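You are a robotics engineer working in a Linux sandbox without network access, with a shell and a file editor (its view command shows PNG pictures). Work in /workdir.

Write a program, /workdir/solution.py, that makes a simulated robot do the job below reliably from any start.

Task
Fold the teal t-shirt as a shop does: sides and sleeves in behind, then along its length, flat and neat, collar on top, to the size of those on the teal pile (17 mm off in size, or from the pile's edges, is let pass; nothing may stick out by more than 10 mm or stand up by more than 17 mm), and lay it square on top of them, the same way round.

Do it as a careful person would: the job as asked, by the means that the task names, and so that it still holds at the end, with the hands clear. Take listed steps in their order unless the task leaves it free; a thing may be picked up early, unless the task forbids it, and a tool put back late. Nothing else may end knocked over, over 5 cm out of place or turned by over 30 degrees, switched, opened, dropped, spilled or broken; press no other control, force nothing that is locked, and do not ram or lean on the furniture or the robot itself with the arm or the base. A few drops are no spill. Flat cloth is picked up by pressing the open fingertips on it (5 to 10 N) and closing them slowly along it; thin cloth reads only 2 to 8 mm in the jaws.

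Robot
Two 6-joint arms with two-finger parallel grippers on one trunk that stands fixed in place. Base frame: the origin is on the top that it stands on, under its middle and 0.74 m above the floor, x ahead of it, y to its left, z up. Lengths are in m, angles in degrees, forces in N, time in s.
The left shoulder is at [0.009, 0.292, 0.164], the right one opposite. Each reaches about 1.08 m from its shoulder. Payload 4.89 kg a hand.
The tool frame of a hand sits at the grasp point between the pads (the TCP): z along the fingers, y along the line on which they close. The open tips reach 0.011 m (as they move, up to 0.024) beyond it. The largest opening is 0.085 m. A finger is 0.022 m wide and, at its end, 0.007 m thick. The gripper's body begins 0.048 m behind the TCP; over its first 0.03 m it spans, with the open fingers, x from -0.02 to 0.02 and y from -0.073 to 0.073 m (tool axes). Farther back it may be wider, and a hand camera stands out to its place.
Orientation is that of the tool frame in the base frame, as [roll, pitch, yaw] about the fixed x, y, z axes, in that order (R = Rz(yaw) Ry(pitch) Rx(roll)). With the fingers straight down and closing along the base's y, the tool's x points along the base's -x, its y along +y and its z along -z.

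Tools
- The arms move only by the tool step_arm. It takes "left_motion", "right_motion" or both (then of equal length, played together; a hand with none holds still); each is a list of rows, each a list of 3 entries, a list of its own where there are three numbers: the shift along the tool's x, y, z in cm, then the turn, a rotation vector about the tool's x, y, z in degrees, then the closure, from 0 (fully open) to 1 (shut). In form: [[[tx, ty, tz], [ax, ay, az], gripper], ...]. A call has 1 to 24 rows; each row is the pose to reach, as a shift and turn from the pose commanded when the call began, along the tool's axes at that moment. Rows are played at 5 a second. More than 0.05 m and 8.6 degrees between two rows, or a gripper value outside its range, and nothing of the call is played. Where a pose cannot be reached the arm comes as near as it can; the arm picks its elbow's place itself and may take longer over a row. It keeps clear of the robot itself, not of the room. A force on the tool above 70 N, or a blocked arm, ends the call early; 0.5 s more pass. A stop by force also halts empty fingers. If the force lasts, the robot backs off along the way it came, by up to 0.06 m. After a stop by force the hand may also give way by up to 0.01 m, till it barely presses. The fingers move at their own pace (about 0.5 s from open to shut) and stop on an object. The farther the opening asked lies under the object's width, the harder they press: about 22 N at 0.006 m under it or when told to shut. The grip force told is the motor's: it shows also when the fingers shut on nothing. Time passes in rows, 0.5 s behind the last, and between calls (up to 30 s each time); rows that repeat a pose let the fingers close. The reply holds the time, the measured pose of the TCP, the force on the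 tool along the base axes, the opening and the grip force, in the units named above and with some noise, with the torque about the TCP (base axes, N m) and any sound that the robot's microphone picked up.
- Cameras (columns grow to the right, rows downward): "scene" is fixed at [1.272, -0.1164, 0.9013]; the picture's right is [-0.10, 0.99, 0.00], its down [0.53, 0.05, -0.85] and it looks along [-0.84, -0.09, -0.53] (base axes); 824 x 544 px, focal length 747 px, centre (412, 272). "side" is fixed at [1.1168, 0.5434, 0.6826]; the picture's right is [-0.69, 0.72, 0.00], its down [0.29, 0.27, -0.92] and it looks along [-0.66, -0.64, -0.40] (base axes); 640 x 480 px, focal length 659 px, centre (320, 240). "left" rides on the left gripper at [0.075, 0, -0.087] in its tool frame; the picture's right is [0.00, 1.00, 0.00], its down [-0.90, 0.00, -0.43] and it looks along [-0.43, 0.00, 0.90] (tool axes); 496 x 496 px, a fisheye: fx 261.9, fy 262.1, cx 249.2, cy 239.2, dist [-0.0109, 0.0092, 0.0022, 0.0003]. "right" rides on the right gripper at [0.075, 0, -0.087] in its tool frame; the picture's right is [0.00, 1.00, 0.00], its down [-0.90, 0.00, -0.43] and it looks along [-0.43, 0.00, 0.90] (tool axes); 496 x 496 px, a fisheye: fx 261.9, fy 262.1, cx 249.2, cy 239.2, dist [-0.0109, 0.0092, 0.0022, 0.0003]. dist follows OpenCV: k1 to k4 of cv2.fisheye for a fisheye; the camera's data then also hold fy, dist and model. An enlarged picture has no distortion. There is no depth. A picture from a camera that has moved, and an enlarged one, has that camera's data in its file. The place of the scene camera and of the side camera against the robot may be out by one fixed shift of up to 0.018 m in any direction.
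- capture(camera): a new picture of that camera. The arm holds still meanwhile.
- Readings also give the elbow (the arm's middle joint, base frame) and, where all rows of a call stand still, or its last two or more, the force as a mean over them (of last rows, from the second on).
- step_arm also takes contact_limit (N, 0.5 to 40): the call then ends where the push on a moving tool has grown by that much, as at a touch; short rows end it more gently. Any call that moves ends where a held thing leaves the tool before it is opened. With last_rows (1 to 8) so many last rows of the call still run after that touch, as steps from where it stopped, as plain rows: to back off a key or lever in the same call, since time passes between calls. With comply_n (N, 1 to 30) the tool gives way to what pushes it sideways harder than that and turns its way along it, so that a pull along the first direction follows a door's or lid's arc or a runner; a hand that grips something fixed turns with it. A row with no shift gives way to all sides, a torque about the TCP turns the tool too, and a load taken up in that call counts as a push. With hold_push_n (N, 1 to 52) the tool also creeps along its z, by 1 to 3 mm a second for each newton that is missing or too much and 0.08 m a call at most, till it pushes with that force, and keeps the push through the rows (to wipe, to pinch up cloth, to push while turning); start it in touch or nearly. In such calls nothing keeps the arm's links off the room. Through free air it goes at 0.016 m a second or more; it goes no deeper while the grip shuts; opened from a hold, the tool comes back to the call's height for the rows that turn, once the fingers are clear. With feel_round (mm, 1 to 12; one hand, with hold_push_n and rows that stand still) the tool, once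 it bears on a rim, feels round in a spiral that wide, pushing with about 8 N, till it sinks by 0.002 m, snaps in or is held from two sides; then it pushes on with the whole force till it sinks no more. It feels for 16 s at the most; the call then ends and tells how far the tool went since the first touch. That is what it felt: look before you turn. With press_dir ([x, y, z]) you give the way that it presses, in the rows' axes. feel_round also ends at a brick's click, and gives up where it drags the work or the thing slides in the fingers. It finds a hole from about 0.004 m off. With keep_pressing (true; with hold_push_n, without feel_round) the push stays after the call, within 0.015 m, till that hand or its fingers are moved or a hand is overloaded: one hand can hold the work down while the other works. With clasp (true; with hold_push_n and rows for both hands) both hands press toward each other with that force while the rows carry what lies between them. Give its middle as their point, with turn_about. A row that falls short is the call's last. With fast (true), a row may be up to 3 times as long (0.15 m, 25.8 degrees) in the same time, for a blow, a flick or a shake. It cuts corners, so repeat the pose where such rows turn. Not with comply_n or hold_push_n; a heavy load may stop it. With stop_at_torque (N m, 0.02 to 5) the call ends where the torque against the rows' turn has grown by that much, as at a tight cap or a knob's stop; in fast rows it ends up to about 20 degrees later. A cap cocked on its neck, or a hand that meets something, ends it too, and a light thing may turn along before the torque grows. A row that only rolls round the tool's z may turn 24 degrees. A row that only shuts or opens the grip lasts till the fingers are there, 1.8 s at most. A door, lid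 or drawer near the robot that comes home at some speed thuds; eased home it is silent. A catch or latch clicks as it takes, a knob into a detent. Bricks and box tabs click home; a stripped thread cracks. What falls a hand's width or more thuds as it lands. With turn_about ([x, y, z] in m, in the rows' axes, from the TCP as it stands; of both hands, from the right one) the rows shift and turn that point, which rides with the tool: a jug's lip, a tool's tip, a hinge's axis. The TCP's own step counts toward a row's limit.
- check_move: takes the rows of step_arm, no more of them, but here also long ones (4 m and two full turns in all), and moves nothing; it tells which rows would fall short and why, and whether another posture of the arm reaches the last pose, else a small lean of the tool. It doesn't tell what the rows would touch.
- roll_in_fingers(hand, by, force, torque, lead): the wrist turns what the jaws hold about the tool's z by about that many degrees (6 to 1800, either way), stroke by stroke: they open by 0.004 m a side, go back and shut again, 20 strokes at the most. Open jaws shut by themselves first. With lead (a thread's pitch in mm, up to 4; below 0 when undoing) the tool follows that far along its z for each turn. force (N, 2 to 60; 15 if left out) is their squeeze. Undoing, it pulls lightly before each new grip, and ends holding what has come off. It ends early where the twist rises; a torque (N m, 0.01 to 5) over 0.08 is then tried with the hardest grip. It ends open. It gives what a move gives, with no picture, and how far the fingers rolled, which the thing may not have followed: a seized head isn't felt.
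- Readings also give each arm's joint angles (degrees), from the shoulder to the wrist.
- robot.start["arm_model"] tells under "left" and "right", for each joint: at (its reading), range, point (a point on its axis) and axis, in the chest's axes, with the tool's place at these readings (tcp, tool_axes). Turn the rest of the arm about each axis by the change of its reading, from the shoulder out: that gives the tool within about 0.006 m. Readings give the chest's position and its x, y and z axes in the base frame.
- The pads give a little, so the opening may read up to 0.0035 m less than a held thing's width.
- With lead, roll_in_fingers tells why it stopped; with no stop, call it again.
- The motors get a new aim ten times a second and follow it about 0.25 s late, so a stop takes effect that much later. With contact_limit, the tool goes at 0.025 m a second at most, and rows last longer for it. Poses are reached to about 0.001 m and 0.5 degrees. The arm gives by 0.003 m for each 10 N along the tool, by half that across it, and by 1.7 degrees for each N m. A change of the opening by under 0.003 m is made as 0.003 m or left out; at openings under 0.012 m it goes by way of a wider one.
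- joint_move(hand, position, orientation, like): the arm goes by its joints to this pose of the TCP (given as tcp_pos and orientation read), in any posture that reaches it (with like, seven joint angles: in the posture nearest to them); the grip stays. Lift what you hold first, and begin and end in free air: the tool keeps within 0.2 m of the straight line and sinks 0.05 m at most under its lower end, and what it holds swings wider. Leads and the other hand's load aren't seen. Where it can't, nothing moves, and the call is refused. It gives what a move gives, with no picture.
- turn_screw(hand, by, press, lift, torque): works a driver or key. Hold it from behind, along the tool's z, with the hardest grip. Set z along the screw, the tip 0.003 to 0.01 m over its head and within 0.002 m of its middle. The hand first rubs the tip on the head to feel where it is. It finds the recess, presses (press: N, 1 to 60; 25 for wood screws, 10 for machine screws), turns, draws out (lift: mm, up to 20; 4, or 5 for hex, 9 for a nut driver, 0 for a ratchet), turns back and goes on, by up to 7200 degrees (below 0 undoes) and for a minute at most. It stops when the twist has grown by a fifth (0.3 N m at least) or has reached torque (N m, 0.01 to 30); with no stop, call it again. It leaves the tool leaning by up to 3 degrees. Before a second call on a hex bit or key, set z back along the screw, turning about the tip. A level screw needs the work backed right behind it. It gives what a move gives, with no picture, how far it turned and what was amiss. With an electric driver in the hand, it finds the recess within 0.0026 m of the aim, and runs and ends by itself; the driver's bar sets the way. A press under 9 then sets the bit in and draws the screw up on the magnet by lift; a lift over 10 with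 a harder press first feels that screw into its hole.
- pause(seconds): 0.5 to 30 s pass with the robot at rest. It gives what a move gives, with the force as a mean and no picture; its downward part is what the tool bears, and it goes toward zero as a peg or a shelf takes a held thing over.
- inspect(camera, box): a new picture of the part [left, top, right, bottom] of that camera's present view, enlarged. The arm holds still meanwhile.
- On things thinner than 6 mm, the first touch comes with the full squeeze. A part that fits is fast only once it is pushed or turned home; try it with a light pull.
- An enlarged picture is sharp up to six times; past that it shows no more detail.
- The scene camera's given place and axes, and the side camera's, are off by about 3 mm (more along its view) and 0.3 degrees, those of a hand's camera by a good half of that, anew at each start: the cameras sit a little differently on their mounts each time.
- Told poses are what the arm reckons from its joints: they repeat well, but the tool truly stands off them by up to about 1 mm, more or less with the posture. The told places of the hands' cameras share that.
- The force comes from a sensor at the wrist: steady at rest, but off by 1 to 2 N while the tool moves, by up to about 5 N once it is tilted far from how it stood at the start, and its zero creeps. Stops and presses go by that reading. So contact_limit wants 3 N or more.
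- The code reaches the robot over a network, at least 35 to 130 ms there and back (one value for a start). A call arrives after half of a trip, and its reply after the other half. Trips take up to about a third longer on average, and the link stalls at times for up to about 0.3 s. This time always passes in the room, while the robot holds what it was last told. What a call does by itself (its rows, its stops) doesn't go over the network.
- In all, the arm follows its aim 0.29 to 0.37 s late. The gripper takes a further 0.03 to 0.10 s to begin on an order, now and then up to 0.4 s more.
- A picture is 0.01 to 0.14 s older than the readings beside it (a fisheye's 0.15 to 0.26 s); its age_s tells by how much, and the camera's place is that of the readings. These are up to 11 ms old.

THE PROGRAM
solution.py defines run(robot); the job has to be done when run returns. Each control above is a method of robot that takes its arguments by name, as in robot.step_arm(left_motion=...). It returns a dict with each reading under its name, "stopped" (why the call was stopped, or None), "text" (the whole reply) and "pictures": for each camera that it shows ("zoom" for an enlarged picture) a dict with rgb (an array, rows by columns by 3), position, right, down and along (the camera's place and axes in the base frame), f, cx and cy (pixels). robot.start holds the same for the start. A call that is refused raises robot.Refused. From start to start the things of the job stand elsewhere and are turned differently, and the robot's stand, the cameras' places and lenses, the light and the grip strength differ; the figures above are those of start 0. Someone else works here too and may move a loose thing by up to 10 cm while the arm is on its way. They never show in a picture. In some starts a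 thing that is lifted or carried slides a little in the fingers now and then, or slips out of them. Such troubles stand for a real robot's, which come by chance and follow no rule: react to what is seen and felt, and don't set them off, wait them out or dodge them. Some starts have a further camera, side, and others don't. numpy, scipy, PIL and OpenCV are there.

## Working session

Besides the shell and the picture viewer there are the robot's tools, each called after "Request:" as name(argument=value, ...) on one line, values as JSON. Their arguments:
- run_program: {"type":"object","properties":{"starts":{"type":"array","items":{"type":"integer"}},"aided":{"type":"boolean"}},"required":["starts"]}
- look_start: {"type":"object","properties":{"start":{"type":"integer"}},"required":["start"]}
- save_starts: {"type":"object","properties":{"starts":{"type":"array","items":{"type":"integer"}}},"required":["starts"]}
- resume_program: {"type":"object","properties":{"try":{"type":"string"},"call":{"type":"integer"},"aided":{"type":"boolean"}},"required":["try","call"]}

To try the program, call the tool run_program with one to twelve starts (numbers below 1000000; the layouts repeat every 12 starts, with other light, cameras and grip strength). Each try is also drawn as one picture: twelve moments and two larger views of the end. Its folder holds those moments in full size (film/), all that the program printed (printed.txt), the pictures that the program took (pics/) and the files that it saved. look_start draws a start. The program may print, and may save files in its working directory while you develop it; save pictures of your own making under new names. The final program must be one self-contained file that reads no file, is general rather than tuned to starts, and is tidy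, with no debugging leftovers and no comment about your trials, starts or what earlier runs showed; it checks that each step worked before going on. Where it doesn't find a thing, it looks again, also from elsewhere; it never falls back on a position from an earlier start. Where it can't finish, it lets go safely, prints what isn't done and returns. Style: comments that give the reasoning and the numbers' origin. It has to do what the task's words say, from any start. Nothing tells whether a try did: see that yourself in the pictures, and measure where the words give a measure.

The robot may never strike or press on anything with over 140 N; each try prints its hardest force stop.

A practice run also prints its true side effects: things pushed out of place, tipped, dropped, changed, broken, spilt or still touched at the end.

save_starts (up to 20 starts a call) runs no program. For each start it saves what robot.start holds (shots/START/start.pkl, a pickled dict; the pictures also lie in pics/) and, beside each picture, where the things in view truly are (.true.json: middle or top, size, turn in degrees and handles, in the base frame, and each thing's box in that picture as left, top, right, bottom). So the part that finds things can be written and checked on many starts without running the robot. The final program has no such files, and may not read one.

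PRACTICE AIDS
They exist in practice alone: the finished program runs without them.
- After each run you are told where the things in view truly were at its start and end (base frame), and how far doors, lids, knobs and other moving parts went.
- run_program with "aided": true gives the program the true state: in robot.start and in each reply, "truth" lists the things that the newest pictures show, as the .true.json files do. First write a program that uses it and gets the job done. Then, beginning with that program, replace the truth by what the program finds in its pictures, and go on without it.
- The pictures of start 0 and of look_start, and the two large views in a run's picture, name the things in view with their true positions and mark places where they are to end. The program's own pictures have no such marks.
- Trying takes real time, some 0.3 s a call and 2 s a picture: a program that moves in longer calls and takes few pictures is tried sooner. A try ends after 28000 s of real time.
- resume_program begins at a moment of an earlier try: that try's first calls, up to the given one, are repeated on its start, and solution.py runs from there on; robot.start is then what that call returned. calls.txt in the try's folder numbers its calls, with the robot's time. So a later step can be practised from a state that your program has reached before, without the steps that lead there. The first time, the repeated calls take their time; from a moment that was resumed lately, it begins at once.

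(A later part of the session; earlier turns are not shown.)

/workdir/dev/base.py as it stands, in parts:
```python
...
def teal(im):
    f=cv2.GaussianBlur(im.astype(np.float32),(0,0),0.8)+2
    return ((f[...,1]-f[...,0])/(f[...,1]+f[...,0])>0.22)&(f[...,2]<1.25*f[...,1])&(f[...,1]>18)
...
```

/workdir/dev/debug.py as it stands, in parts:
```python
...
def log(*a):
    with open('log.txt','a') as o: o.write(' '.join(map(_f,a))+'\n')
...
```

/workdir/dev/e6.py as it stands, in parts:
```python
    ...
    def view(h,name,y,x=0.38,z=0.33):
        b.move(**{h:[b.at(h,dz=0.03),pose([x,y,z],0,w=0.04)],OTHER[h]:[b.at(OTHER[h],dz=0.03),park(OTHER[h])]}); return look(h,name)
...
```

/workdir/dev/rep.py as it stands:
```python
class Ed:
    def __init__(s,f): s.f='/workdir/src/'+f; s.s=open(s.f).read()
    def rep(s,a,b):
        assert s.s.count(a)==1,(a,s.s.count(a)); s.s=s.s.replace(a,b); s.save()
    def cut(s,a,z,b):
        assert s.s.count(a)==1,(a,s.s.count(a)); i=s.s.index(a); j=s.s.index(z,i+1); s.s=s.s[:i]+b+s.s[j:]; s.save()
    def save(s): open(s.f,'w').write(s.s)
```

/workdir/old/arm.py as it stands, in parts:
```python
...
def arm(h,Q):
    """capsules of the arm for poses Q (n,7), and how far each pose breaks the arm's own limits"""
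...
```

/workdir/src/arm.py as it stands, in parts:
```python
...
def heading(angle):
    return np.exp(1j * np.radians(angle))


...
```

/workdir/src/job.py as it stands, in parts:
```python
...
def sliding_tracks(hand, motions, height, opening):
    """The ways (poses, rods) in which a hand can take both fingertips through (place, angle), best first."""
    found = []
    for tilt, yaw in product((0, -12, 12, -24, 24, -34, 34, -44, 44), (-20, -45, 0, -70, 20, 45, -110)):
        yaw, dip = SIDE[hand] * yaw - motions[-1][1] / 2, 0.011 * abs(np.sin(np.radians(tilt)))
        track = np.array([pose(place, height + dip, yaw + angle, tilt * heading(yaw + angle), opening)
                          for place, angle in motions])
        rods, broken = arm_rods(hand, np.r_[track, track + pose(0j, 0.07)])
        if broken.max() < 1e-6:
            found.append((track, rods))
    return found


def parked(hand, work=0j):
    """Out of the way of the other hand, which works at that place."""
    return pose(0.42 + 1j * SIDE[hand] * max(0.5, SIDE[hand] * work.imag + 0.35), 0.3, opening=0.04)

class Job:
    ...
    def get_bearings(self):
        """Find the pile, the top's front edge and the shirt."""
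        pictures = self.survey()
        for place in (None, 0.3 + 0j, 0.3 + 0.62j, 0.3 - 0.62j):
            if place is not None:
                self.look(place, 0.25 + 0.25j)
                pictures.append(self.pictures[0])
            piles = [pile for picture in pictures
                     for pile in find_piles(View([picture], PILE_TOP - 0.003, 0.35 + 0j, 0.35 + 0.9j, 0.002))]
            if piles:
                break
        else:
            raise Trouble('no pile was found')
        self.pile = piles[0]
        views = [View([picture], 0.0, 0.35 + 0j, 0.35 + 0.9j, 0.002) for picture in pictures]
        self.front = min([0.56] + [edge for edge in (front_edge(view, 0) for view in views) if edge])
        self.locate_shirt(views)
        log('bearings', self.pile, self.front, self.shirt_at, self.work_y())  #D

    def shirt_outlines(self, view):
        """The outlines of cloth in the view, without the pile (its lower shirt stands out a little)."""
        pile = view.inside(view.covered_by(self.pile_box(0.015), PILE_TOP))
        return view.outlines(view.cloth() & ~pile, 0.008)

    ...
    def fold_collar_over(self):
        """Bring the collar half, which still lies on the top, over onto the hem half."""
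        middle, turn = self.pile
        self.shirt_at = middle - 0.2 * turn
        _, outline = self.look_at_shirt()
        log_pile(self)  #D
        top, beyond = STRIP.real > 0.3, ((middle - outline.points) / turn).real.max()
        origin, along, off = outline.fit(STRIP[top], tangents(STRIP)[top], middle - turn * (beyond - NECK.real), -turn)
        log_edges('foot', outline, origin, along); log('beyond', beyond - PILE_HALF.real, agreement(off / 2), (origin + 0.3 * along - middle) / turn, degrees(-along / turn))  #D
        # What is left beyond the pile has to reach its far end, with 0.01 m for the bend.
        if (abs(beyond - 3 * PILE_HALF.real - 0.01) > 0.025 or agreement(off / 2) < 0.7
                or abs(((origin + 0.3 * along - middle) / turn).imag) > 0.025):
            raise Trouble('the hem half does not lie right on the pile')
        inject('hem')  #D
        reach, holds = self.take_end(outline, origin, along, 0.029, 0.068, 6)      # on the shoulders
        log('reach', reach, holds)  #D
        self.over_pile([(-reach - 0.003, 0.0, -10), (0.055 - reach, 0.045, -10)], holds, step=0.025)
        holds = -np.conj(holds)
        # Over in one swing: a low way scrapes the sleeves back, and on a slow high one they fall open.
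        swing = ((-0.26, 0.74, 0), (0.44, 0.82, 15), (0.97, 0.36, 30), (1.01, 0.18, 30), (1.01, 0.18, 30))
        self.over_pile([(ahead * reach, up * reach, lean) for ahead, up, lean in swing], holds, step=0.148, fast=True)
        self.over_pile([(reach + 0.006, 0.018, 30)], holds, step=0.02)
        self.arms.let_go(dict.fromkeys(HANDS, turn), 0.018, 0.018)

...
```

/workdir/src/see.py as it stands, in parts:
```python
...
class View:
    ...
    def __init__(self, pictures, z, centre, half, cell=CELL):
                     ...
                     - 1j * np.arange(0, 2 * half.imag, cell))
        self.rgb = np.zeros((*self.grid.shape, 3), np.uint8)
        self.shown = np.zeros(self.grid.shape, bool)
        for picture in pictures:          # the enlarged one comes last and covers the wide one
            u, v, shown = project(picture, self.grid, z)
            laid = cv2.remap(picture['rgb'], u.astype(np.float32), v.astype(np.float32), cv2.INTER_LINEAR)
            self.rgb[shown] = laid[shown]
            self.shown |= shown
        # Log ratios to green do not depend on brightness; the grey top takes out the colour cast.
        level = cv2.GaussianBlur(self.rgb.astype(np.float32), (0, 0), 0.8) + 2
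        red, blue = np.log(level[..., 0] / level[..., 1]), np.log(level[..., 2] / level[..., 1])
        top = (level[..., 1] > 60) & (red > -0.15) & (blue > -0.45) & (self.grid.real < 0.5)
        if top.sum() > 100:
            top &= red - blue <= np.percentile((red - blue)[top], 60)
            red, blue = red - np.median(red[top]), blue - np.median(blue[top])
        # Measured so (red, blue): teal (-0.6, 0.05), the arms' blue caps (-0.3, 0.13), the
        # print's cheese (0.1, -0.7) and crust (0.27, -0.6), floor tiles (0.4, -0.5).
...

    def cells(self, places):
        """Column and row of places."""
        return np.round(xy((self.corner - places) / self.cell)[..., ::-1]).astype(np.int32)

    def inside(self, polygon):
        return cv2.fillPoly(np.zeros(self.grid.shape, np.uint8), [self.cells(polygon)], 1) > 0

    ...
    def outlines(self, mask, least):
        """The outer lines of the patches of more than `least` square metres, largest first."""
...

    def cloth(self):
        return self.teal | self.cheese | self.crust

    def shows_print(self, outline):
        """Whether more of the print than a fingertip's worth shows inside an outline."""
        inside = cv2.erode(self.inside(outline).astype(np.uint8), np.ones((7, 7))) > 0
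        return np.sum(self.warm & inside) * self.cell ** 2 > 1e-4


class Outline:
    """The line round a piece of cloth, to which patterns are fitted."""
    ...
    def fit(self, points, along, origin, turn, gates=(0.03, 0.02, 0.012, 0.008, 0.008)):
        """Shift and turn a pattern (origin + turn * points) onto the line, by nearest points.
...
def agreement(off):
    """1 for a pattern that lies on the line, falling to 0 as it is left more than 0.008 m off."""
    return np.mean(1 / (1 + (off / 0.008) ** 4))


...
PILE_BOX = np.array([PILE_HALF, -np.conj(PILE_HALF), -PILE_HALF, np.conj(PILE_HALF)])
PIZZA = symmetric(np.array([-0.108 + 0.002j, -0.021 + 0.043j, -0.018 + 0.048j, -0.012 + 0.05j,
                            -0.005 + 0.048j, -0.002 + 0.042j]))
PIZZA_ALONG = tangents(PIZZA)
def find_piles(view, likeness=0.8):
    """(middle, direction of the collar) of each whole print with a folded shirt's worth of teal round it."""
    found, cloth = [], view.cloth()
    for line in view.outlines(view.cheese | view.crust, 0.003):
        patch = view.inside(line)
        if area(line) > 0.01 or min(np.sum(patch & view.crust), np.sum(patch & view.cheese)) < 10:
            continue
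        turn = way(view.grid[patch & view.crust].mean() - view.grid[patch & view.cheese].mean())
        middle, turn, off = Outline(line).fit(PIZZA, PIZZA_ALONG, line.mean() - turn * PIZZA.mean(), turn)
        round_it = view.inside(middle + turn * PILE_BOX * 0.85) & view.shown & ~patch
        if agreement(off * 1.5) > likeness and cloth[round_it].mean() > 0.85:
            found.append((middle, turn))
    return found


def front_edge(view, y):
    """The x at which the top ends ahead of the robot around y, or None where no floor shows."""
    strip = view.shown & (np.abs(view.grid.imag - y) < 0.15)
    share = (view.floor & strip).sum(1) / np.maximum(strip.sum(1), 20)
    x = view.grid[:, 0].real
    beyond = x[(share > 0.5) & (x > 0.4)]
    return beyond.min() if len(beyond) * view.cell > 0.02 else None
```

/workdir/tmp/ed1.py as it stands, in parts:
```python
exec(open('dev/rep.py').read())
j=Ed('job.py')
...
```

View /workdir/tmp/a.png

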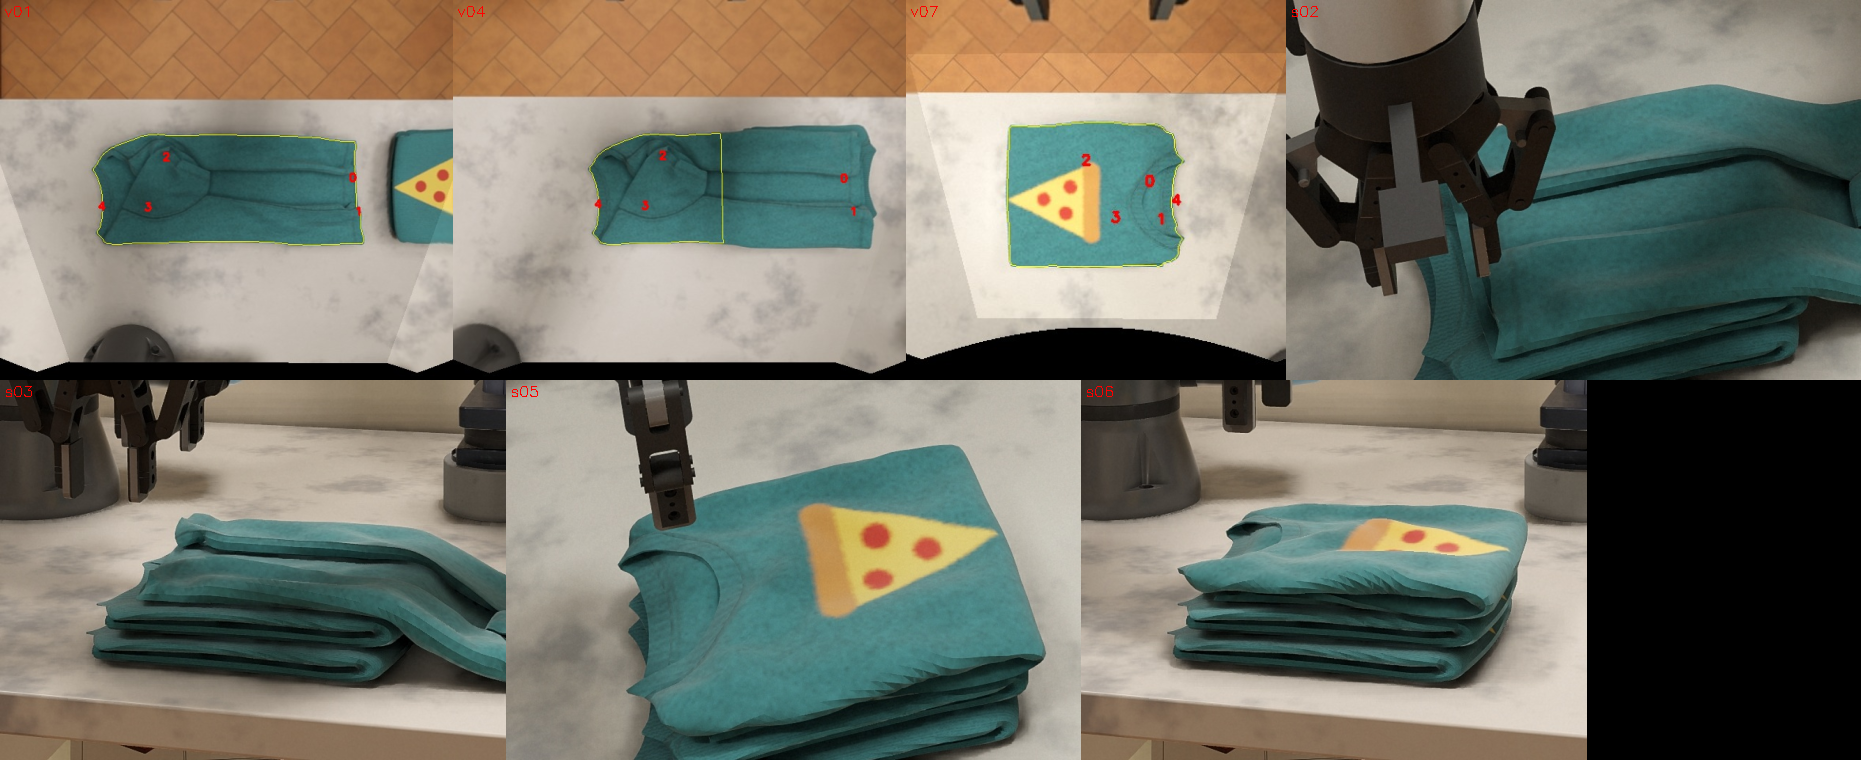

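```bash
cd /workdir && cat dev/pv.py dev/cs.py dev/pm.py; ls shots | wc -l; ls shots | tr '\n' ' '; ls shots/200 shots/200/pics; ls runs/035_start24/pics | head -20; ls runs/035_start24/pics | wc -l
```

```text
import glob,json,sys,os,re
exec(open('src/arm.py').read()); exec(open('src/see.py').read().replace("        lit = level","        self.red,self.blue=red,blue\n        lit = level"))
def load(f):
    p=json.load(open(f)); p['rgb']=cv2.imread(f[:-4]+'png')[:,:,::-1].copy(); p['position']=np.array(p['position']); return p
d=sys.argv[1]; ims=[]; last=None
for z in sorted(glob.glob(d+'/pics/*_zoom.json')):
    n=int(os.path.basename(z)[:3]); w=glob.glob(d+'/pics/%03d_[lr]*.json'%(n-1))
    if not w: continue
    P=[load(w[0]),load(z)]; e=P[0]['position']; c=complex(*e[:2])
    if abs(e[2]-0.411)>0.01 or (last and abs(last-c)<0.01): continue
    last=c
    v=View(P,0.039,c,0.24+0.24j); F=find_piles(v); print(n,c,F)
    m=np.zeros_like(v.rgb); m[v.teal]=(120,120,0); m[v.cheese]=(0,255,255); m[v.crust]=(0,120,255); m[v.floor]=(0,0,120)
    ims.append(np.vstack([v.rgb[:,:,::-1],m]))
    if len(ims)==5: break
cv2.imwrite('tmp/a.png',np.hstack(ims))
import glob,json,sys,os,re
exec(open('src/arm.py').read()); exec(open('src/see.py').read())
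def load(f):
    p=json.load(open(f)); p['rgb']=cv2.imread(f[:-4]+'png')[:,:,::-1].copy(); p['position']=np.array(p['position']); return p
R=[]
for f in sorted(glob.glob('shots/*/pics/000_left.json')+glob.glob('shots/*/pics/000_right.json')):
    P=load(f); v=View([P],0.0,0.33+1j*np.clip(P['position'][1],-0.2,0.2),0.15+0.2j,0.002); c=v.rgb[v.shown].astype(float)+2
    r,b=np.log(c[:,0]/c[:,1]),np.log(c[:,2]/c[:,1]); top=(r>-0.2)&(c[:,1]>50)&(r-b<0.6)
    im=cv2.GaussianBlur(P['rgb'].astype(np.float32),(0,0),0.8)+2; rr,bb=np.log(im[...,0]/im[...,1]),np.log(im[...,2]/im[...,1]); t=(rr<-0.4)&(im[...,1]>30)&(bb<0.3)
    R.append((np.median(c[top,1]),np.median(r[top]),np.median(b[top]),(c[top].max(1)>250).mean(),np.median(rr[t]) if t.sum()>200 else np.nan,np.median(bb[t]) if t.sum()>200 else np.nan,f))
A=np.array([r[:-1] for r in R]); print(len(A)); 
for k,n in enumerate('G red blue sat tealred tealblue'.split()): print(n,np.round(np.nanpercentile(A[:,k],[0,5,25,50,75,95,100]),2))
print('R/B',np.round(np.percentile(A[:,1]-A[:,2],[0,5,25,50,75,95,100]),2))
o=np.argsort(A[:,0]); pick=list(o[:4])+list(o[-6:])+list(np.argsort(A[:,1]-A[:,2])[[0,1,-2,-1]])+[np.nanargmax(A[:,4])]
ims=[]
for i in pick:
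    im=cv2.resize(cv2.imread(R[i][-1][:-4]+'png'),(380,380),interpolation=cv2.INTER_AREA); cv2.putText(im,R[i][-1][6:-5]+' %d'%A[i,0],(3,14),0,0.5,(255,0,0),2); ims.append(im)
cv2.imwrite('tmp/a.png',np.vstack([np.hstack(ims[i:i+5]) for i in (0,5,10)]))
import glob,json,sys,os,re
exec(open('src/arm.py').read()); exec(open('src/see.py').read())
def load(f):
    p=json.load(open(f)); p['rgb']=cv2.imread(f[:-4]+'png')[:,:,::-1].copy(); p['position']=np.array(p['position']); return p
d=sys.argv[1]; T={l.split()[0]:l.split()[1] for l in open(d+'/calls.txt')}
for f in sorted(glob.glob(d+'/pics/*_[lr]*.json'))[:int(sys.argv[2])]:
    P=load(f); n=int(os.path.basename(f)[:3])
    print(os.path.basename(f),T.get(str(n)),[('%.3f%+.3f'%(m.real,m.imag),round(degrees(t))) for m,t in find_piles(View([P],0.039,0.35+0j,0.35+0.9j,0.002))])
100
0 1 10 11 12 13 14 15 16 17 18 19 2 20 200 201 202 203 204 205 206 207 208 209 21 210 211 212 213 214 215 216 217 218 219 22 220 221 222 223 224 225 226 227 228 229 23 230 231 232 233 234 235 236 237 238 239 24 240 241 242 243 244 245 246 247 248 249 25 250 251 252 253 254 255 256 257 258 259 26 27 28 29 3 30 31 32 33 34 35 36 37 38 39 4 5 6 7 8 9 shots/200:
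pics
start.pkl

shots/200/pics:
000_left.json
000_left.png
000_left.true.json
000_right.json
000_right.png
000_right.true.json
000_scene.json
000_scene.png
000_scene.true.json
000_side.json
000_side.png
000_side.true.json
000_left.json
000_left.png
000_right.json
000_right.png
000_scene.json
000_scene.png
000_side.json
000_side.png
002_left.json
002_left.png
003_right.json
003_right.png
006_left.json
006_left.png
007_zoom.json
007_zoom.png
009_right.json
009_right.png
010_zoom.json
010_zoom.png
344
```

```bash
cd /workdir && python3 - <<'E'
exec(open('dev/rep.py').read()); j=Ed('job.py')
j.rep("(1.01, 0.18, 30), (1.01, 0.18, 30))","(1.02, 0.18, 30), (1.02, 0.18, 30))"); j.rep("reach + 0.006","reach + 0.008")
j.rep("view.outlines(view.cloth() & ~pile","view.outlines(view.cloth & ~pile"); j.s=j.s.replace('view.cloth()','view.cloth'); j.save()
s=Ed('see.py')
s.cut("        # Log ratios to green","    def cells(",'''        self.sort_colours()

    def sort_colours(self):
        """Mark teal cloth, the print on it and the floor, by log ratios to green, which do not depend on brightness."""
        level = cv2.GaussianBlur(self.rgb.astype(np.float32), (0, 0), 0.8) + 2
        red, blue = np.log(level[..., 0] / level[..., 1]), np.log(level[..., 2] / level[..., 1])
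        lit, in_range = level[..., 1] > 14, level[..., 0] < 250
        top = in_range & (level[..., 1] > 60) & (red > -0.15) & (red - blue < 0.35) & (self.grid.real < 0.5)
        if top.sum() > 100:         # the grey top takes out the colour cast
            top &= red - blue <= np.percentile((red - blue)[top], 60)
            red, blue = red - np.median(red[top]), blue - np.median(blue[top])
        # Measured so (red, blue): teal (-0.6, 0.05), the arms' blue caps (-0.3, 0.13), the print
        # (0.1 to 1, -0.7 to -0.1), floor tiles (0.4, -0.5). Overexposed yellow would pass for teal.
        cool = lit & in_range & (red < 0)
        self.teal = cool & (red + np.minimum(blue, 0) < -0.27) & (blue < 0.03 - 0.17 * red)
        self.pale_teal = cool & (red < -0.12) & (blue < 0.06 - 0.17 * red)       # as it shines when seen level
        # Of the warm patches, those bordered by teal are the print.
        warm = (lit & ~self.teal & (red - blue > 0.3)).astype(np.uint8)
        count, patch = cv2.connectedComponents(warm)
        rim = warm > cv2.erode(warm, np.ones((3, 3)), borderValue=0)
        by_teal = cv2.dilate(self.teal.astype(np.uint8), np.ones((7, 7))) > 0
        bordered = np.bincount(patch[rim & by_teal], minlength=count) > 0.3 * np.bincount(patch[rim], minlength=count)
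        self.print = bordered[patch] & (warm > 0)
        self.floor = (warm > 0) & ~self.print
        self.cloth = self.teal | self.print

''')
s.rep('''    def cloth(self):
        return self.teal | self.cheese | self.crust

''','')
s.rep("np.sum(self.warm & inside)","np.sum(self.print & inside)")
s.cut("    found, cloth = [], view.cloth()","def front_edge",'''    found = []
    for line in view.outlines(view.print, 0.003):
        outline, fits = Outline(line), []
        for turn in heading(np.arange(0, 360, 30)):
            middle, turn, off = outline.fit(PIZZA, PIZZA_ALONG, line.mean() - turn * PIZZA.mean(), turn)
            round_it = view.inside(middle + turn * PILE_BOX * 0.85) & view.shown & ~view.print
            if agreement(off * 1.5) > likeness and round_it.any() and view.teal[round_it].mean() > 0.85:
                fits.append((np.mean(off), middle, turn))
        if fits:
            found.append(min(fits, key=lambda fit: fit[0])[1:])
    return found


''')
E
sed -i 's/view.cloth()/view.cloth/g' dev/debug.py
cat > dev/cmpv.py <<'E'
import glob,json,sys,os,time
def mod(d):
    g={}; exec(open(d+'/arm.py').read(),g); exec(open(d+'/see.py').read(),g); return g
O,N=mod('old/src_035'),mod('src'); np,cv2=N['np'],N['cv2']
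def load(f):
    p=json.load(open(f)); p['rgb']=cv2.imread(f[:-4]+'png')[:,:,::-1].copy(); p['position']=np.array(p['position']); return p
def F(l): return [('%.3f%+.3f'%(m.real,m.imag),round(N['degrees'](t),1)) for m,t in l]
def differ(a,b,tol=0.003,ang=2.5): return len(a)!=len(b) or any(abs(x[0]-y[0])>tol or abs(N['degrees'](x[1]/y[1]))>ang for x,y in zip(a,b))
if sys.argv[1]=='wide':
  n=k=0
  for f in sorted(sum((glob.glob(p) for p in sys.argv[2:]),[])):
    if 'true' in f: continue
    P=load(f); r=[]
    for M in O,N:
        v=M['View']([P],0.0,0.35+0j,0.35+0.9j,0.002)
        r.append((M['find_piles'](M['View']([P],0.039,0.35+0j,0.35+0.9j,0.002)),M['front_edge'](v,0)))
    n+=1; k+=len(r[1][0])
    if differ(r[0][0],r[1][0]) or abs(min(r[0][1] or 1,0.56)-min(r[1][1] or 1,0.56))>0.005: print(f,F(r[0][0]),F(r[1][0]),r[0][1],r[1][1])
  print(n,k)
else:
  n=k=0
  for z in sorted(sum((glob.glob(p+'/pics/*_zoom.json') for p in sys.argv[2:]),[])):
    d=os.path.dirname(z); i=int(os.path.basename(z)[:3]); w=glob.glob(d+'/%03d_[lr]*.json'%(i-1))
    if not w: continue
    P=[load(w[0]),load(z)]; e=P[0]['position']; c=complex(*e[:2])
    if e[2]<0.3: continue
    n+=1
    if abs(e[2]-0.411)<0.01:
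        for lev,like in((0.039,0.8),(0.066,0.6)):
            a,b=(M['find_piles'](M['View'](P,lev,c,0.24+0.24j),like) for M in(O,N)); k+=len(b)
            if differ(a,b,0.002,1.5): print(z,lev,F(a),F(b))
    a,b=(M['View'](P,0.003,c,0.3+0.36j) for M in (O,N)); la,lb=a.outlines(a.cloth(),0.008),b.outlines(b.cloth,0.008)
    if len(la)!=len(lb): print(z,'count',len(la),len(lb)); continue
    for x,y in zip(la,lb):
        D=np.abs(x[:,None]-y); h=max(D.min(0).max(),D.min(1).max())
        if h>0.006 or a.shows_print(x)!=b.shows_print(y): print(z,'off %.3f'%h,a.shows_print(x),b.shows_print(y))
  print(n,k)
E
(python3 dev/cmpv.py wide 'shots/*/pics/000_left.json' 'shots/*/pics/000_right.json' 'runs/03[45]*/pics/00[23]_[lr]*.json' > tmp/w.txt 2>&1 &) ; time python3 dev/cmpv.py zoom 'runs/035_start2[4-9]' > tmp/z.txt 2>&1; cat tmp/w.txt; wc -l tmp/z.txt; head -70 tmp/z.txt
```

```text
runs/034_start18/pics/002_left.json [] [('0.277-0.236', np.float64(-150.8))] 0.51 0.508
runs/035_start24/pics/003_right.json [] [('0.377-0.282', np.float64(-179.8))] 0.5579999999999999 0.5559999999999999
shots/221/pics/000_right.json [] [('0.312-0.537', np.float64(173.6))] 0.508 0.506
shots/24/pics/000_right.json [] [('0.382-0.285', np.float64(179.5))] 0.5619999999999999 0.5599999999999999
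shots/30/pics/000_left.json [] [('0.291-0.233', np.float64(-149.4))] 0.516 0.516
248 131
114 tmp/z.txt
runs/035_start24/pics/112_zoom.json count 3 2
runs/035_start24/pics/140_zoom.json off 0.006 False False
runs/035_start24/pics/164_zoom.json 0.039 [] [('0.380-0.291', np.float64(179.2))]
runs/035_start24/pics/164_zoom.json 0.066 [] [('0.378-0.290', np.float64(179.2))]
runs/035_start24/pics/164_zoom.json count 3 2
runs/035_start24/pics/167_zoom.json 0.039 [] [('0.381-0.290', np.float64(179.3))]
runs/035_start24/pics/167_zoom.json 0.066 [] [('0.382-0.289', np.float64(179.2))]
runs/035_start24/pics/167_zoom.json count 3 2
runs/035_start24/pics/170_zoom.json 0.039 [] [('0.379-0.292', np.float64(179.1))]
runs/035_start24/pics/170_zoom.json 0.066 [] [('0.377-0.299', np.float64(179.2))]
runs/035_start24/pics/173_zoom.json 0.039 [] [('0.380-0.287', np.float64(179.5))]
runs/035_start24/pics/173_zoom.json 0.066 [] [('0.378-0.280', np.float64(179.5))]
runs/035_start24/pics/173_zoom.json count 3 2
runs/035_start24/pics/177_zoom.json 0.039 [] [('0.379-0.290', np.float64(179.2))]
runs/035_start24/pics/177_zoom.json 0.066 [] [('0.377-0.290', np.float64(179.2))]
runs/035_start24/pics/205_zoom.json 0.039 [] [('0.359-0.289', np.float64(179.5))]
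runs/035_start24/pics/205_zoom.json 0.066 [] [('0.358-0.289', np.float64(179.6))]
runs/035_start24/pics/205_zoom.json count 3 2
runs/035_start24/pics/233_zoom.json 0.039 [] [('0.315-0.290', np.float64(179.8))]
runs/035_start24/pics/233_zoom.json 0.066 [] [('0.317-0.290', np.float64(180.0))]
runs/035_start24/pics/233_zoom.json count 3 2
runs/035_start24/pics/261_zoom.json 0.039 [] [('0.282-0.285', np.float64(175.2))]
runs/035_start24/pics/261_zoom.json 0.066 [] [('0.287-0.285', np.float64(175.2))]
runs/035_start24/pics/289_zoom.json count 3 2
runs/035_start24/pics/302_zoom.json count 3 2
runs/035_start24/pics/322_zoom.json 0.039 [] [('0.249-0.290', np.float64(179.0))]
runs/035_start24/pics/322_zoom.json 0.066 [] [('0.247-0.290', np.float64(178.9))]
runs/035_start24/pics/349_zoom.json 0.066 [] [('0.237-0.284', np.float64(-179.8))]
runs/035_start24/pics/349_zoom.json off 0.018 True False
runs/035_start24/pics/353_zoom.json 0.039 [] [('0.238-0.283', np.float64(-179.9))]
runs/035_start24/pics/353_zoom.json 0.066 [] [('0.236-0.283', np.float64(-179.8))]
runs/035_start24/pics/356_zoom.json 0.039 [] [('0.240-0.283', np.float64(-179.9))]
runs/035_start24/pics/356_zoom.json 0.066 [] [('0.244-0.283', np.float64(-179.9))]
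runs/035_start24/pics/356_zoom.json count 4 2
runs/035_start24/pics/359_zoom.json 0.039 [] [('0.236-0.286', np.float64(179.8))]
runs/035_start24/pics/359_zoom.json 0.066 [] [('0.235-0.293', np.float64(179.9))]
runs/035_start24/pics/403_zoom.json off 0.006 False False
runs/035_start24/pics/424_zoom.json 0.039 [] [('0.238-0.284', np.float64(-179.8))]
runs/035_start24/pics/424_zoom.json 0.066 [] [('0.236-0.283', np.float64(-179.9))]
runs/035_start24/pics/451_zoom.json 0.039 [] [('0.235-0.279', np.float64(-178.5))]
runs/035_start24/pics/451_zoom.json 0.066 [] [('0.234-0.279', np.float64(-178.5))]
runs/035_start24/pics/478_zoom.json 0.039 [] [('0.234-0.275', np.float64(-178.8))]
runs/035_start24/pics/478_zoom.json 0.066 [] [('0.233-0.275', np.float64(-178.8))]
runs/035_start24/pics/504_zoom.json 0.039 [] [('0.232-0.276', np.float64(-179.0))]
runs/035_start24/pics/504_zoom.json 0.066 [] [('0.232-0.276', np.float64(-179.2))]
runs/035_start24/pics/531_zoom.json 0.039 [] [('0.230-0.274', np.float64(-176.7))]
runs/035_start24/pics/531_zoom.json 0.066 [] [('0.230-0.274', np.float64(-176.7))]
runs/035_start24/pics/534_zoom.json 0.039 [] [('0.233-0.274', np.float64(-176.7))]
runs/035_start24/pics/534_zoom.json 0.066 [] [('0.237-0.275', np.float64(-176.7))]
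runs/035_start24/pics/537_zoom.json 0.039 [] [('0.229-0.276', np.float64(-176.9))]
runs/035_start24/pics/537_zoom.json 0.066 [] [('0.228-0.284', np.float64(-176.9))]
runs/035_start24/pics/540_zoom.json 0.039 [] [('0.231-0.271', np.float64(-176.5))]
runs/035_start24/pics/540_zoom.json 0.066 [] [('0.230-0.264', np.float64(-176.5))]
runs/035_start24/pics/545_zoom.json 0.039 [] [('0.230-0.274', np.float64(-176.7))]
runs/035_start24/pics/545_zoom.json 0.066 [] [('0.230-0.275', np.float64(-176.6))]
runs/035_start24/pics/571_zoom.json 0.039 [] [('0.226-0.268', np.float64(-175.7))]
runs/035_start24/pics/571_zoom.json 0.066 [] [('0.226-0.269', np.float64(-175.7))]
runs/035_start24/pics/598_zoom.json 0.039 [] [('0.224-0.266', np.float64(-175.8))]
runs/035_start24/pics/598_zoom.json 0.066 [] [('0.223-0.267', np.float64(-175.8))]
runs/035_start24/pics/625_zoom.json 0.039 [] [('0.224-0.266', np.float64(-176.0))]
runs/035_start24/pics/625_zoom.json 0.066 [] [('0.224-0.267', np.float64(-176.0))]
runs/035_start24/pics/655_zoom.json 0.066 [] [('0.229-0.266', np.float64(-174.6))]
runs/035_start24/pics/658_zoom.json 0.039 [] [('0.221-0.266', np.float64(-174.7))]
runs/035_start24/pics/781_zoom.json 0.039 [] [('0.222-0.262', np.float64(-174.4))]
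runs/035_start24/pics/781_zoom.json 0.066 [] [('0.221-0.262', np.float64(-174.5))]
runs/035_start24/pics/784_zoom.json count 3 2
runs/035_start24/pics/807_zoom.json 0.039 [] [('0.367-0.120', np.float64(-86.2))]
runs/035_start24/pics/807_zoom.json 0.066 [] [('0.367-0.123', np.float64(-86.2))]
runs/035_start24/pics/810_zoom.json 0.066 [] [('0.372-0.123', np.float64(-86.3))]
runs/035_start24/pics/810_zoom.json count 3 2
real	2m1.426s
user	1m55.762s
sys	0m2.940s
```

```bash
cd /workdir && grep -v start24 tmp/z.txt | sed 's/np.float64//g' | cut -c6-150
```

```text
035_start25/pics/102_zoom.json off 0.012 False True
035_start25/pics/195_zoom.json off 0.016 True True
035_start25/pics/437_zoom.json off 0.012 True True
035_start26/pics/007_zoom.json off 0.017 True True
035_start26/pics/039_zoom.json off 0.103 True False
035_start26/pics/276_zoom.json off 0.011 True True
035_start26/pics/416_zoom.json off 0.012 False True
035_start26/pics/480_zoom.json off 0.006 False False
035_start26/pics/497_zoom.json off 0.008 False False
035_start26/pics/583_zoom.json off 0.013 True True
035_start27/pics/200_zoom.json off 0.010 True True
035_start27/pics/300_zoom.json off 0.008 True True
035_start28/pics/037_zoom.json off 0.022 True True
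035_start28/pics/229_zoom.json off 0.013 True True
035_start29/pics/007_zoom.json off 0.007 True True
035_start29/pics/038_zoom.json off 0.107 True False
035_start29/pics/160_zoom.json off 0.012 True True
035_start29/pics/271_zoom.json off 0.019 False True
035_start29/pics/404_zoom.json off 0.011 True True
36
```

```bash
cd /workdir && cat > dev/cmp2.py <<'E'
import sys; a=sys.argv[1:]; sys.argv=['','zoom']
exec(open('dev/cmpv.py').read())
ims=[]
for s in a:
    d,i=s.split('/'); d=glob.glob('runs/'+d)[0]+'/pics'; i=int(i)
    P=[load(glob.glob(d+'/%03d_[lr]*.json'%(i-1))[0]),load(d+'/%03d_zoom.json'%i)]; c=complex(*P[0]['position'][:2])
    o,v=(M['View'](P,0.003,c,0.24+0.28j) for M in (O,N))
    m=np.zeros_like(v.rgb); m[v.teal]=(120,120,0); m[v.print]=(0,255,255); m[v.floor]=(0,0,120)
    m2=np.zeros_like(v.rgb); m2[o.teal]=(120,120,0); m2[o.cheese|o.crust]=(0,255,255); m2[o.floor]=(0,0,120)
    ims.append(cv2.resize(np.vstack([v.rgb[:,:,::-1],m,m2]),None,fx=0.7,fy=0.7,interpolation=cv2.INTER_AREA))
cv2.imwrite('tmp/a.png',np.hstack(ims))
E
python3 dev/cmp2.py 035_start25/102 035_start26/39 035_start26/416 035_start29/38 035_start29/271 035_start28/37
```

```text
0 0
```

View /workdir/tmp/a.png

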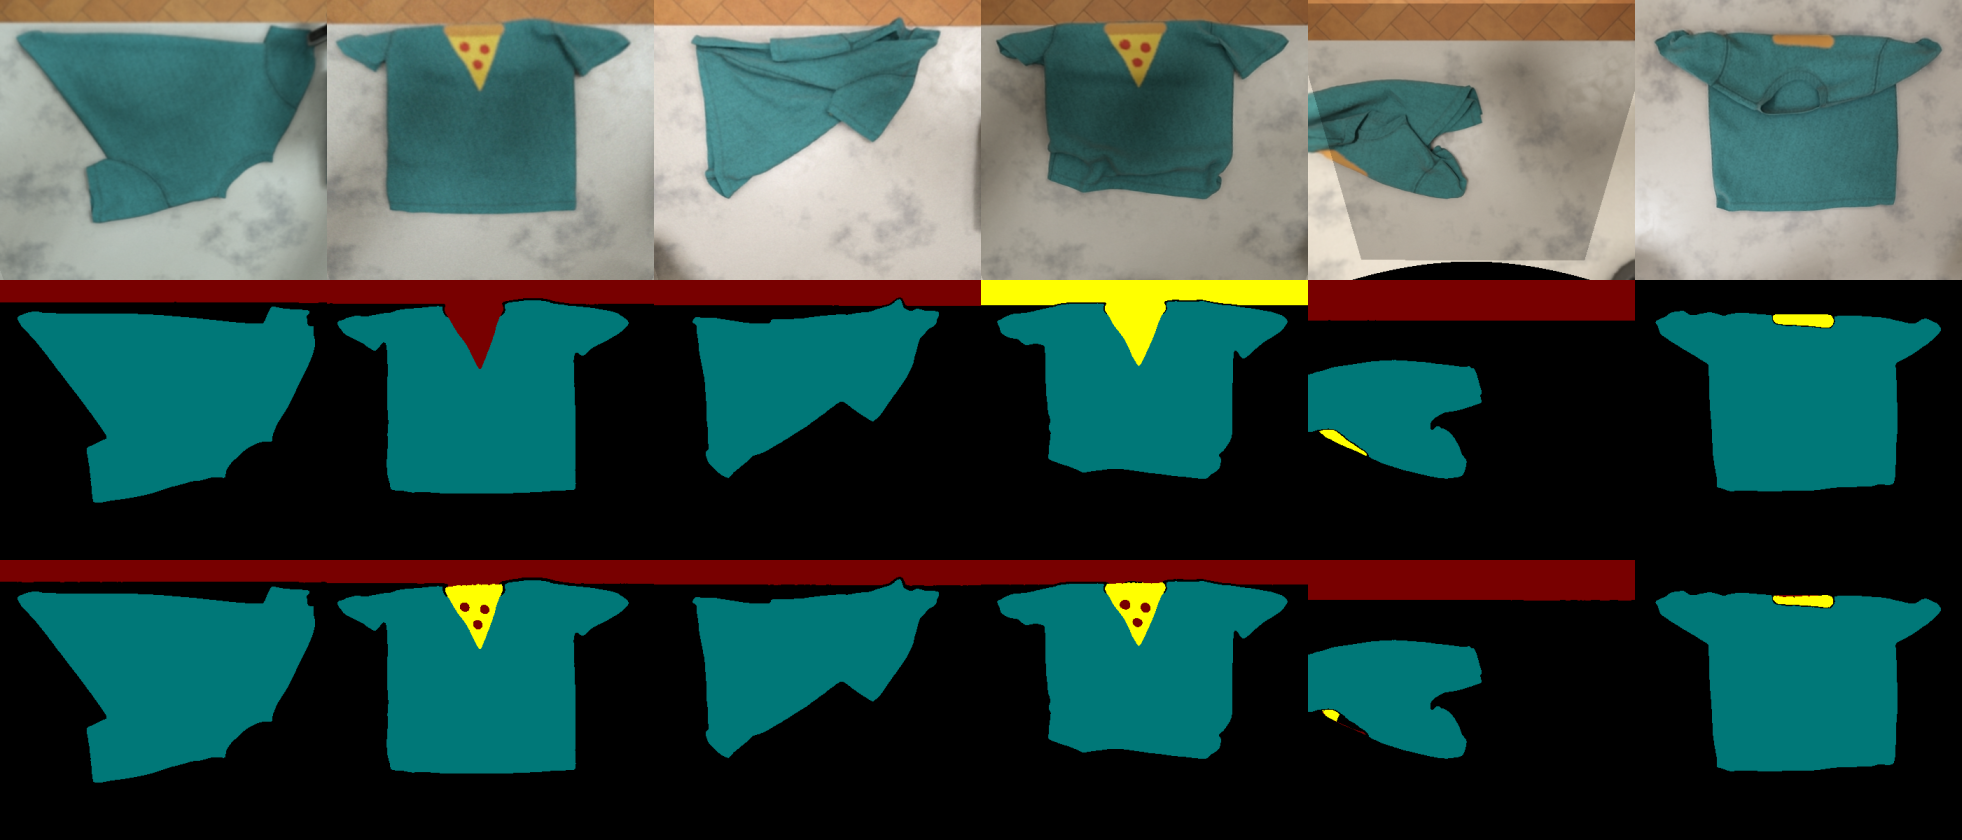

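```bash
cd /workdir && python3 - <<'E'
exec(open('dev/rep.py').read()); j=Ed('job.py')
j.rep("[edge for edge in (front_edge(view, 0) for view in views) if edge]","[view.front for view in views]")
s=Ed('see.py')
s.cut("        # Of the warm patches","        count, patch",'''        # Where warm colour fills the view's width, the floor shows beyond the top's front edge.
        warm = lit & ~self.teal & (red - blue > 0.3)
        x, middle = self.grid[:, 0].real, self.shown & (np.abs(self.grid.imag - self.grid.imag.mean()) < 0.3)
        floor = x[(x > 0.4) & ((warm & middle).sum(1) > 0.45 * np.maximum(middle.sum(1), 0.25 / self.cell))]
        self.front = floor.min() if len(floor) * self.cell > 0.02 else np.inf
        # Of the other warm patches, those bordered by teal are the print.
        warm = (warm & (self.grid.real < self.front - 0.005)).astype(np.uint8)
''')
s.rep("        self.floor = (warm > 0) & ~self.print\n","")
s.rep("Mark teal cloth, the print on it and the floor,","Mark teal cloth and the print on it,")
s.s=s.s[:s.s.index("\n\ndef front_edge")]+"\n\n"; s.save()
E
sed -i "s/M\['front_edge'\](v,0)))/M['front_edge'](v,0) if M is O else v.front))/" dev/cmpv.py; sed -i 's/; m\[v.floor\]=(0,0,120)$//; s/m\[v.print\]=(0,255,255); m\[v.floor\]=(0,0,120)/m[v.print]=(0,255,255)/' dev/cmp2.py
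(python3 dev/cmpv.py wide 'shots/*/pics/000_left.json' 'shots/*/pics/000_right.json' 'runs/03[45]*/pics/00[23]_[lr]*.json' > tmp/w.txt 2>&1; python3 dev/cmpv.py zoom 'runs/035_start3[0-5]' > tmp/z2.txt 2>&1 ) & python3 dev/cmpv.py zoom 'runs/035_start2[5-9]' > tmp/z.txt 2>&1; wait; cat tmp/w.txt tmp/z.txt tmp/z2.txt | sed 's/np.float64//g' | cut -c1-150 | head -90
```

```text
runs/034_start18/pics/002_left.json [] [('0.277-0.236', (-150.8))] 0.51 0.508
runs/035_start24/pics/003_right.json [] [('0.377-0.282', (-179.8))] 0.5579999999999999 0.5559999999999999
shots/221/pics/000_right.json [] [('0.312-0.537', (173.6))] 0.508 0.508
shots/24/pics/000_right.json [] [('0.382-0.285', (179.5))] 0.5619999999999999 0.5599999999999999
shots/30/pics/000_left.json [] [('0.291-0.233', (-149.4))] 0.516 0.516
248 131
runs/035_start25/pics/102_zoom.json off 0.012 False True
runs/035_start25/pics/195_zoom.json off 0.016 True True
runs/035_start25/pics/437_zoom.json off 0.012 True True
runs/035_start26/pics/007_zoom.json off 0.017 True True
runs/035_start26/pics/039_zoom.json off 0.011 True True
runs/035_start26/pics/276_zoom.json off 0.011 True True
runs/035_start26/pics/416_zoom.json off 0.012 False True
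runs/035_start26/pics/480_zoom.json off 0.006 False False
runs/035_start26/pics/497_zoom.json off 0.008 False False
runs/035_start26/pics/583_zoom.json off 0.013 True True
runs/035_start27/pics/200_zoom.json off 0.010 True True
runs/035_start27/pics/300_zoom.json off 0.008 True True
runs/035_start28/pics/037_zoom.json off 0.022 True True
runs/035_start28/pics/229_zoom.json off 0.013 True True
runs/035_start29/pics/007_zoom.json off 0.007 True True
runs/035_start29/pics/038_zoom.json off 0.010 True True
runs/035_start29/pics/160_zoom.json off 0.012 True True
runs/035_start29/pics/271_zoom.json off 0.019 False True
runs/035_start29/pics/404_zoom.json off 0.011 True True
225 148
runs/035_start30/pics/037_zoom.json off 0.006 True True
runs/035_start30/pics/037_zoom.json off 0.006 True True
runs/035_start30/pics/076_zoom.json off 0.011 True True
runs/035_start30/pics/089_zoom.json off 0.008 True True
runs/035_start30/pics/125_zoom.json off 0.007 True True
runs/035_start30/pics/137_zoom.json off 0.008 True True
runs/035_start30/pics/147_zoom.json off 0.011 True True
runs/035_start30/pics/157_zoom.json off 0.008 True True
runs/035_start30/pics/188_zoom.json off 0.018 True True
runs/035_start30/pics/296_zoom.json off 0.006 True True
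runs/035_start30/pics/330_zoom.json off 0.010 True True
runs/035_start30/pics/365_zoom.json off 0.007 True True
runs/035_start30/pics/432_zoom.json off 0.006 True True
runs/035_start30/pics/466_zoom.json off 0.006 True True
runs/035_start30/pics/504_zoom.json off 0.007 True True
runs/035_start30/pics/513_zoom.json off 0.008 True True
runs/035_start30/pics/563_zoom.json off 0.008 True True
runs/035_start30/pics/616_zoom.json off 0.020 True True
runs/035_start31/pics/007_zoom.json off 0.014 True True
runs/035_start31/pics/037_zoom.json off 0.013 False True
runs/035_start31/pics/115_zoom.json off 0.019 True True
runs/035_start31/pics/209_zoom.json off 0.012 True True
runs/035_start31/pics/587_zoom.json off 0.010 True True
runs/035_start31/pics/622_zoom.json 0.039 [] [('0.361+0.163', (96.7))]
runs/035_start31/pics/622_zoom.json 0.066 [] [('0.362+0.166', (96.6))]
runs/035_start31/pics/637_zoom.json 0.066 [] [('0.260+0.654', (3.1))]
runs/035_start32/pics/037_zoom.json off 0.009 True True
runs/035_start32/pics/077_zoom.json off 0.007 False False
runs/035_start32/pics/092_zoom.json off 0.007 False False
runs/035_start32/pics/159_zoom.json off 0.007 False False
runs/035_start32/pics/190_zoom.json off 0.013 True True
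runs/035_start32/pics/372_zoom.json off 0.008 False False
runs/035_start32/pics/451_zoom.json off 0.006 False False
runs/035_start32/pics/466_zoom.json off 0.007 False False
runs/035_start32/pics/475_zoom.json off 0.007 False False
runs/035_start32/pics/484_zoom.json off 0.006 False False
runs/035_start32/pics/494_zoom.json off 0.008 False True
runs/035_start32/pics/536_zoom.json off 0.012 True True
runs/035_start33/pics/128_zoom.json off 0.012 True True
runs/035_start33/pics/187_zoom.json off 0.013 False True
runs/035_start33/pics/367_zoom.json off 0.010 True True
runs/035_start33/pics/465_zoom.json off 0.013 True True
runs/035_start33/pics/474_zoom.json off 0.578 True False
runs/035_start33/pics/474_zoom.json off 0.578 False True
runs/035_start33/pics/556_zoom.json off 0.007 False False
runs/035_start33/pics/590_zoom.json off 0.008 False False
runs/035_start33/pics/628_zoom.json off 0.007 True True
runs/035_start34/pics/071_zoom.json off 0.006 True True
runs/035_start34/pics/160_zoom.json off 0.011 True True
runs/035_start34/pics/192_zoom.json off 0.010 True True
runs/035_start35/pics/007_zoom.json off 0.008 True True
runs/035_start35/pics/115_zoom.json off 0.007 False False
runs/035_start35/pics/160_zoom.json off 0.012 True True
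runs/035_start35/pics/294_zoom.json off 0.009 True True
runs/035_start35/pics/420_zoom.json off 0.008 True True
307 212
```

```bash
cd /workdir && sed -i 's/0.24+0.28j/0.3+0.36j/; s/fx=0.7,fy=0.7/fx=0.6,fy=0.6/' dev/cmp2.py && python3 dev/cmp2.py 035_start25/102 035_start26/416 035_start31/37 035_start32/494 035_start33/187
```

```text
0 0
```

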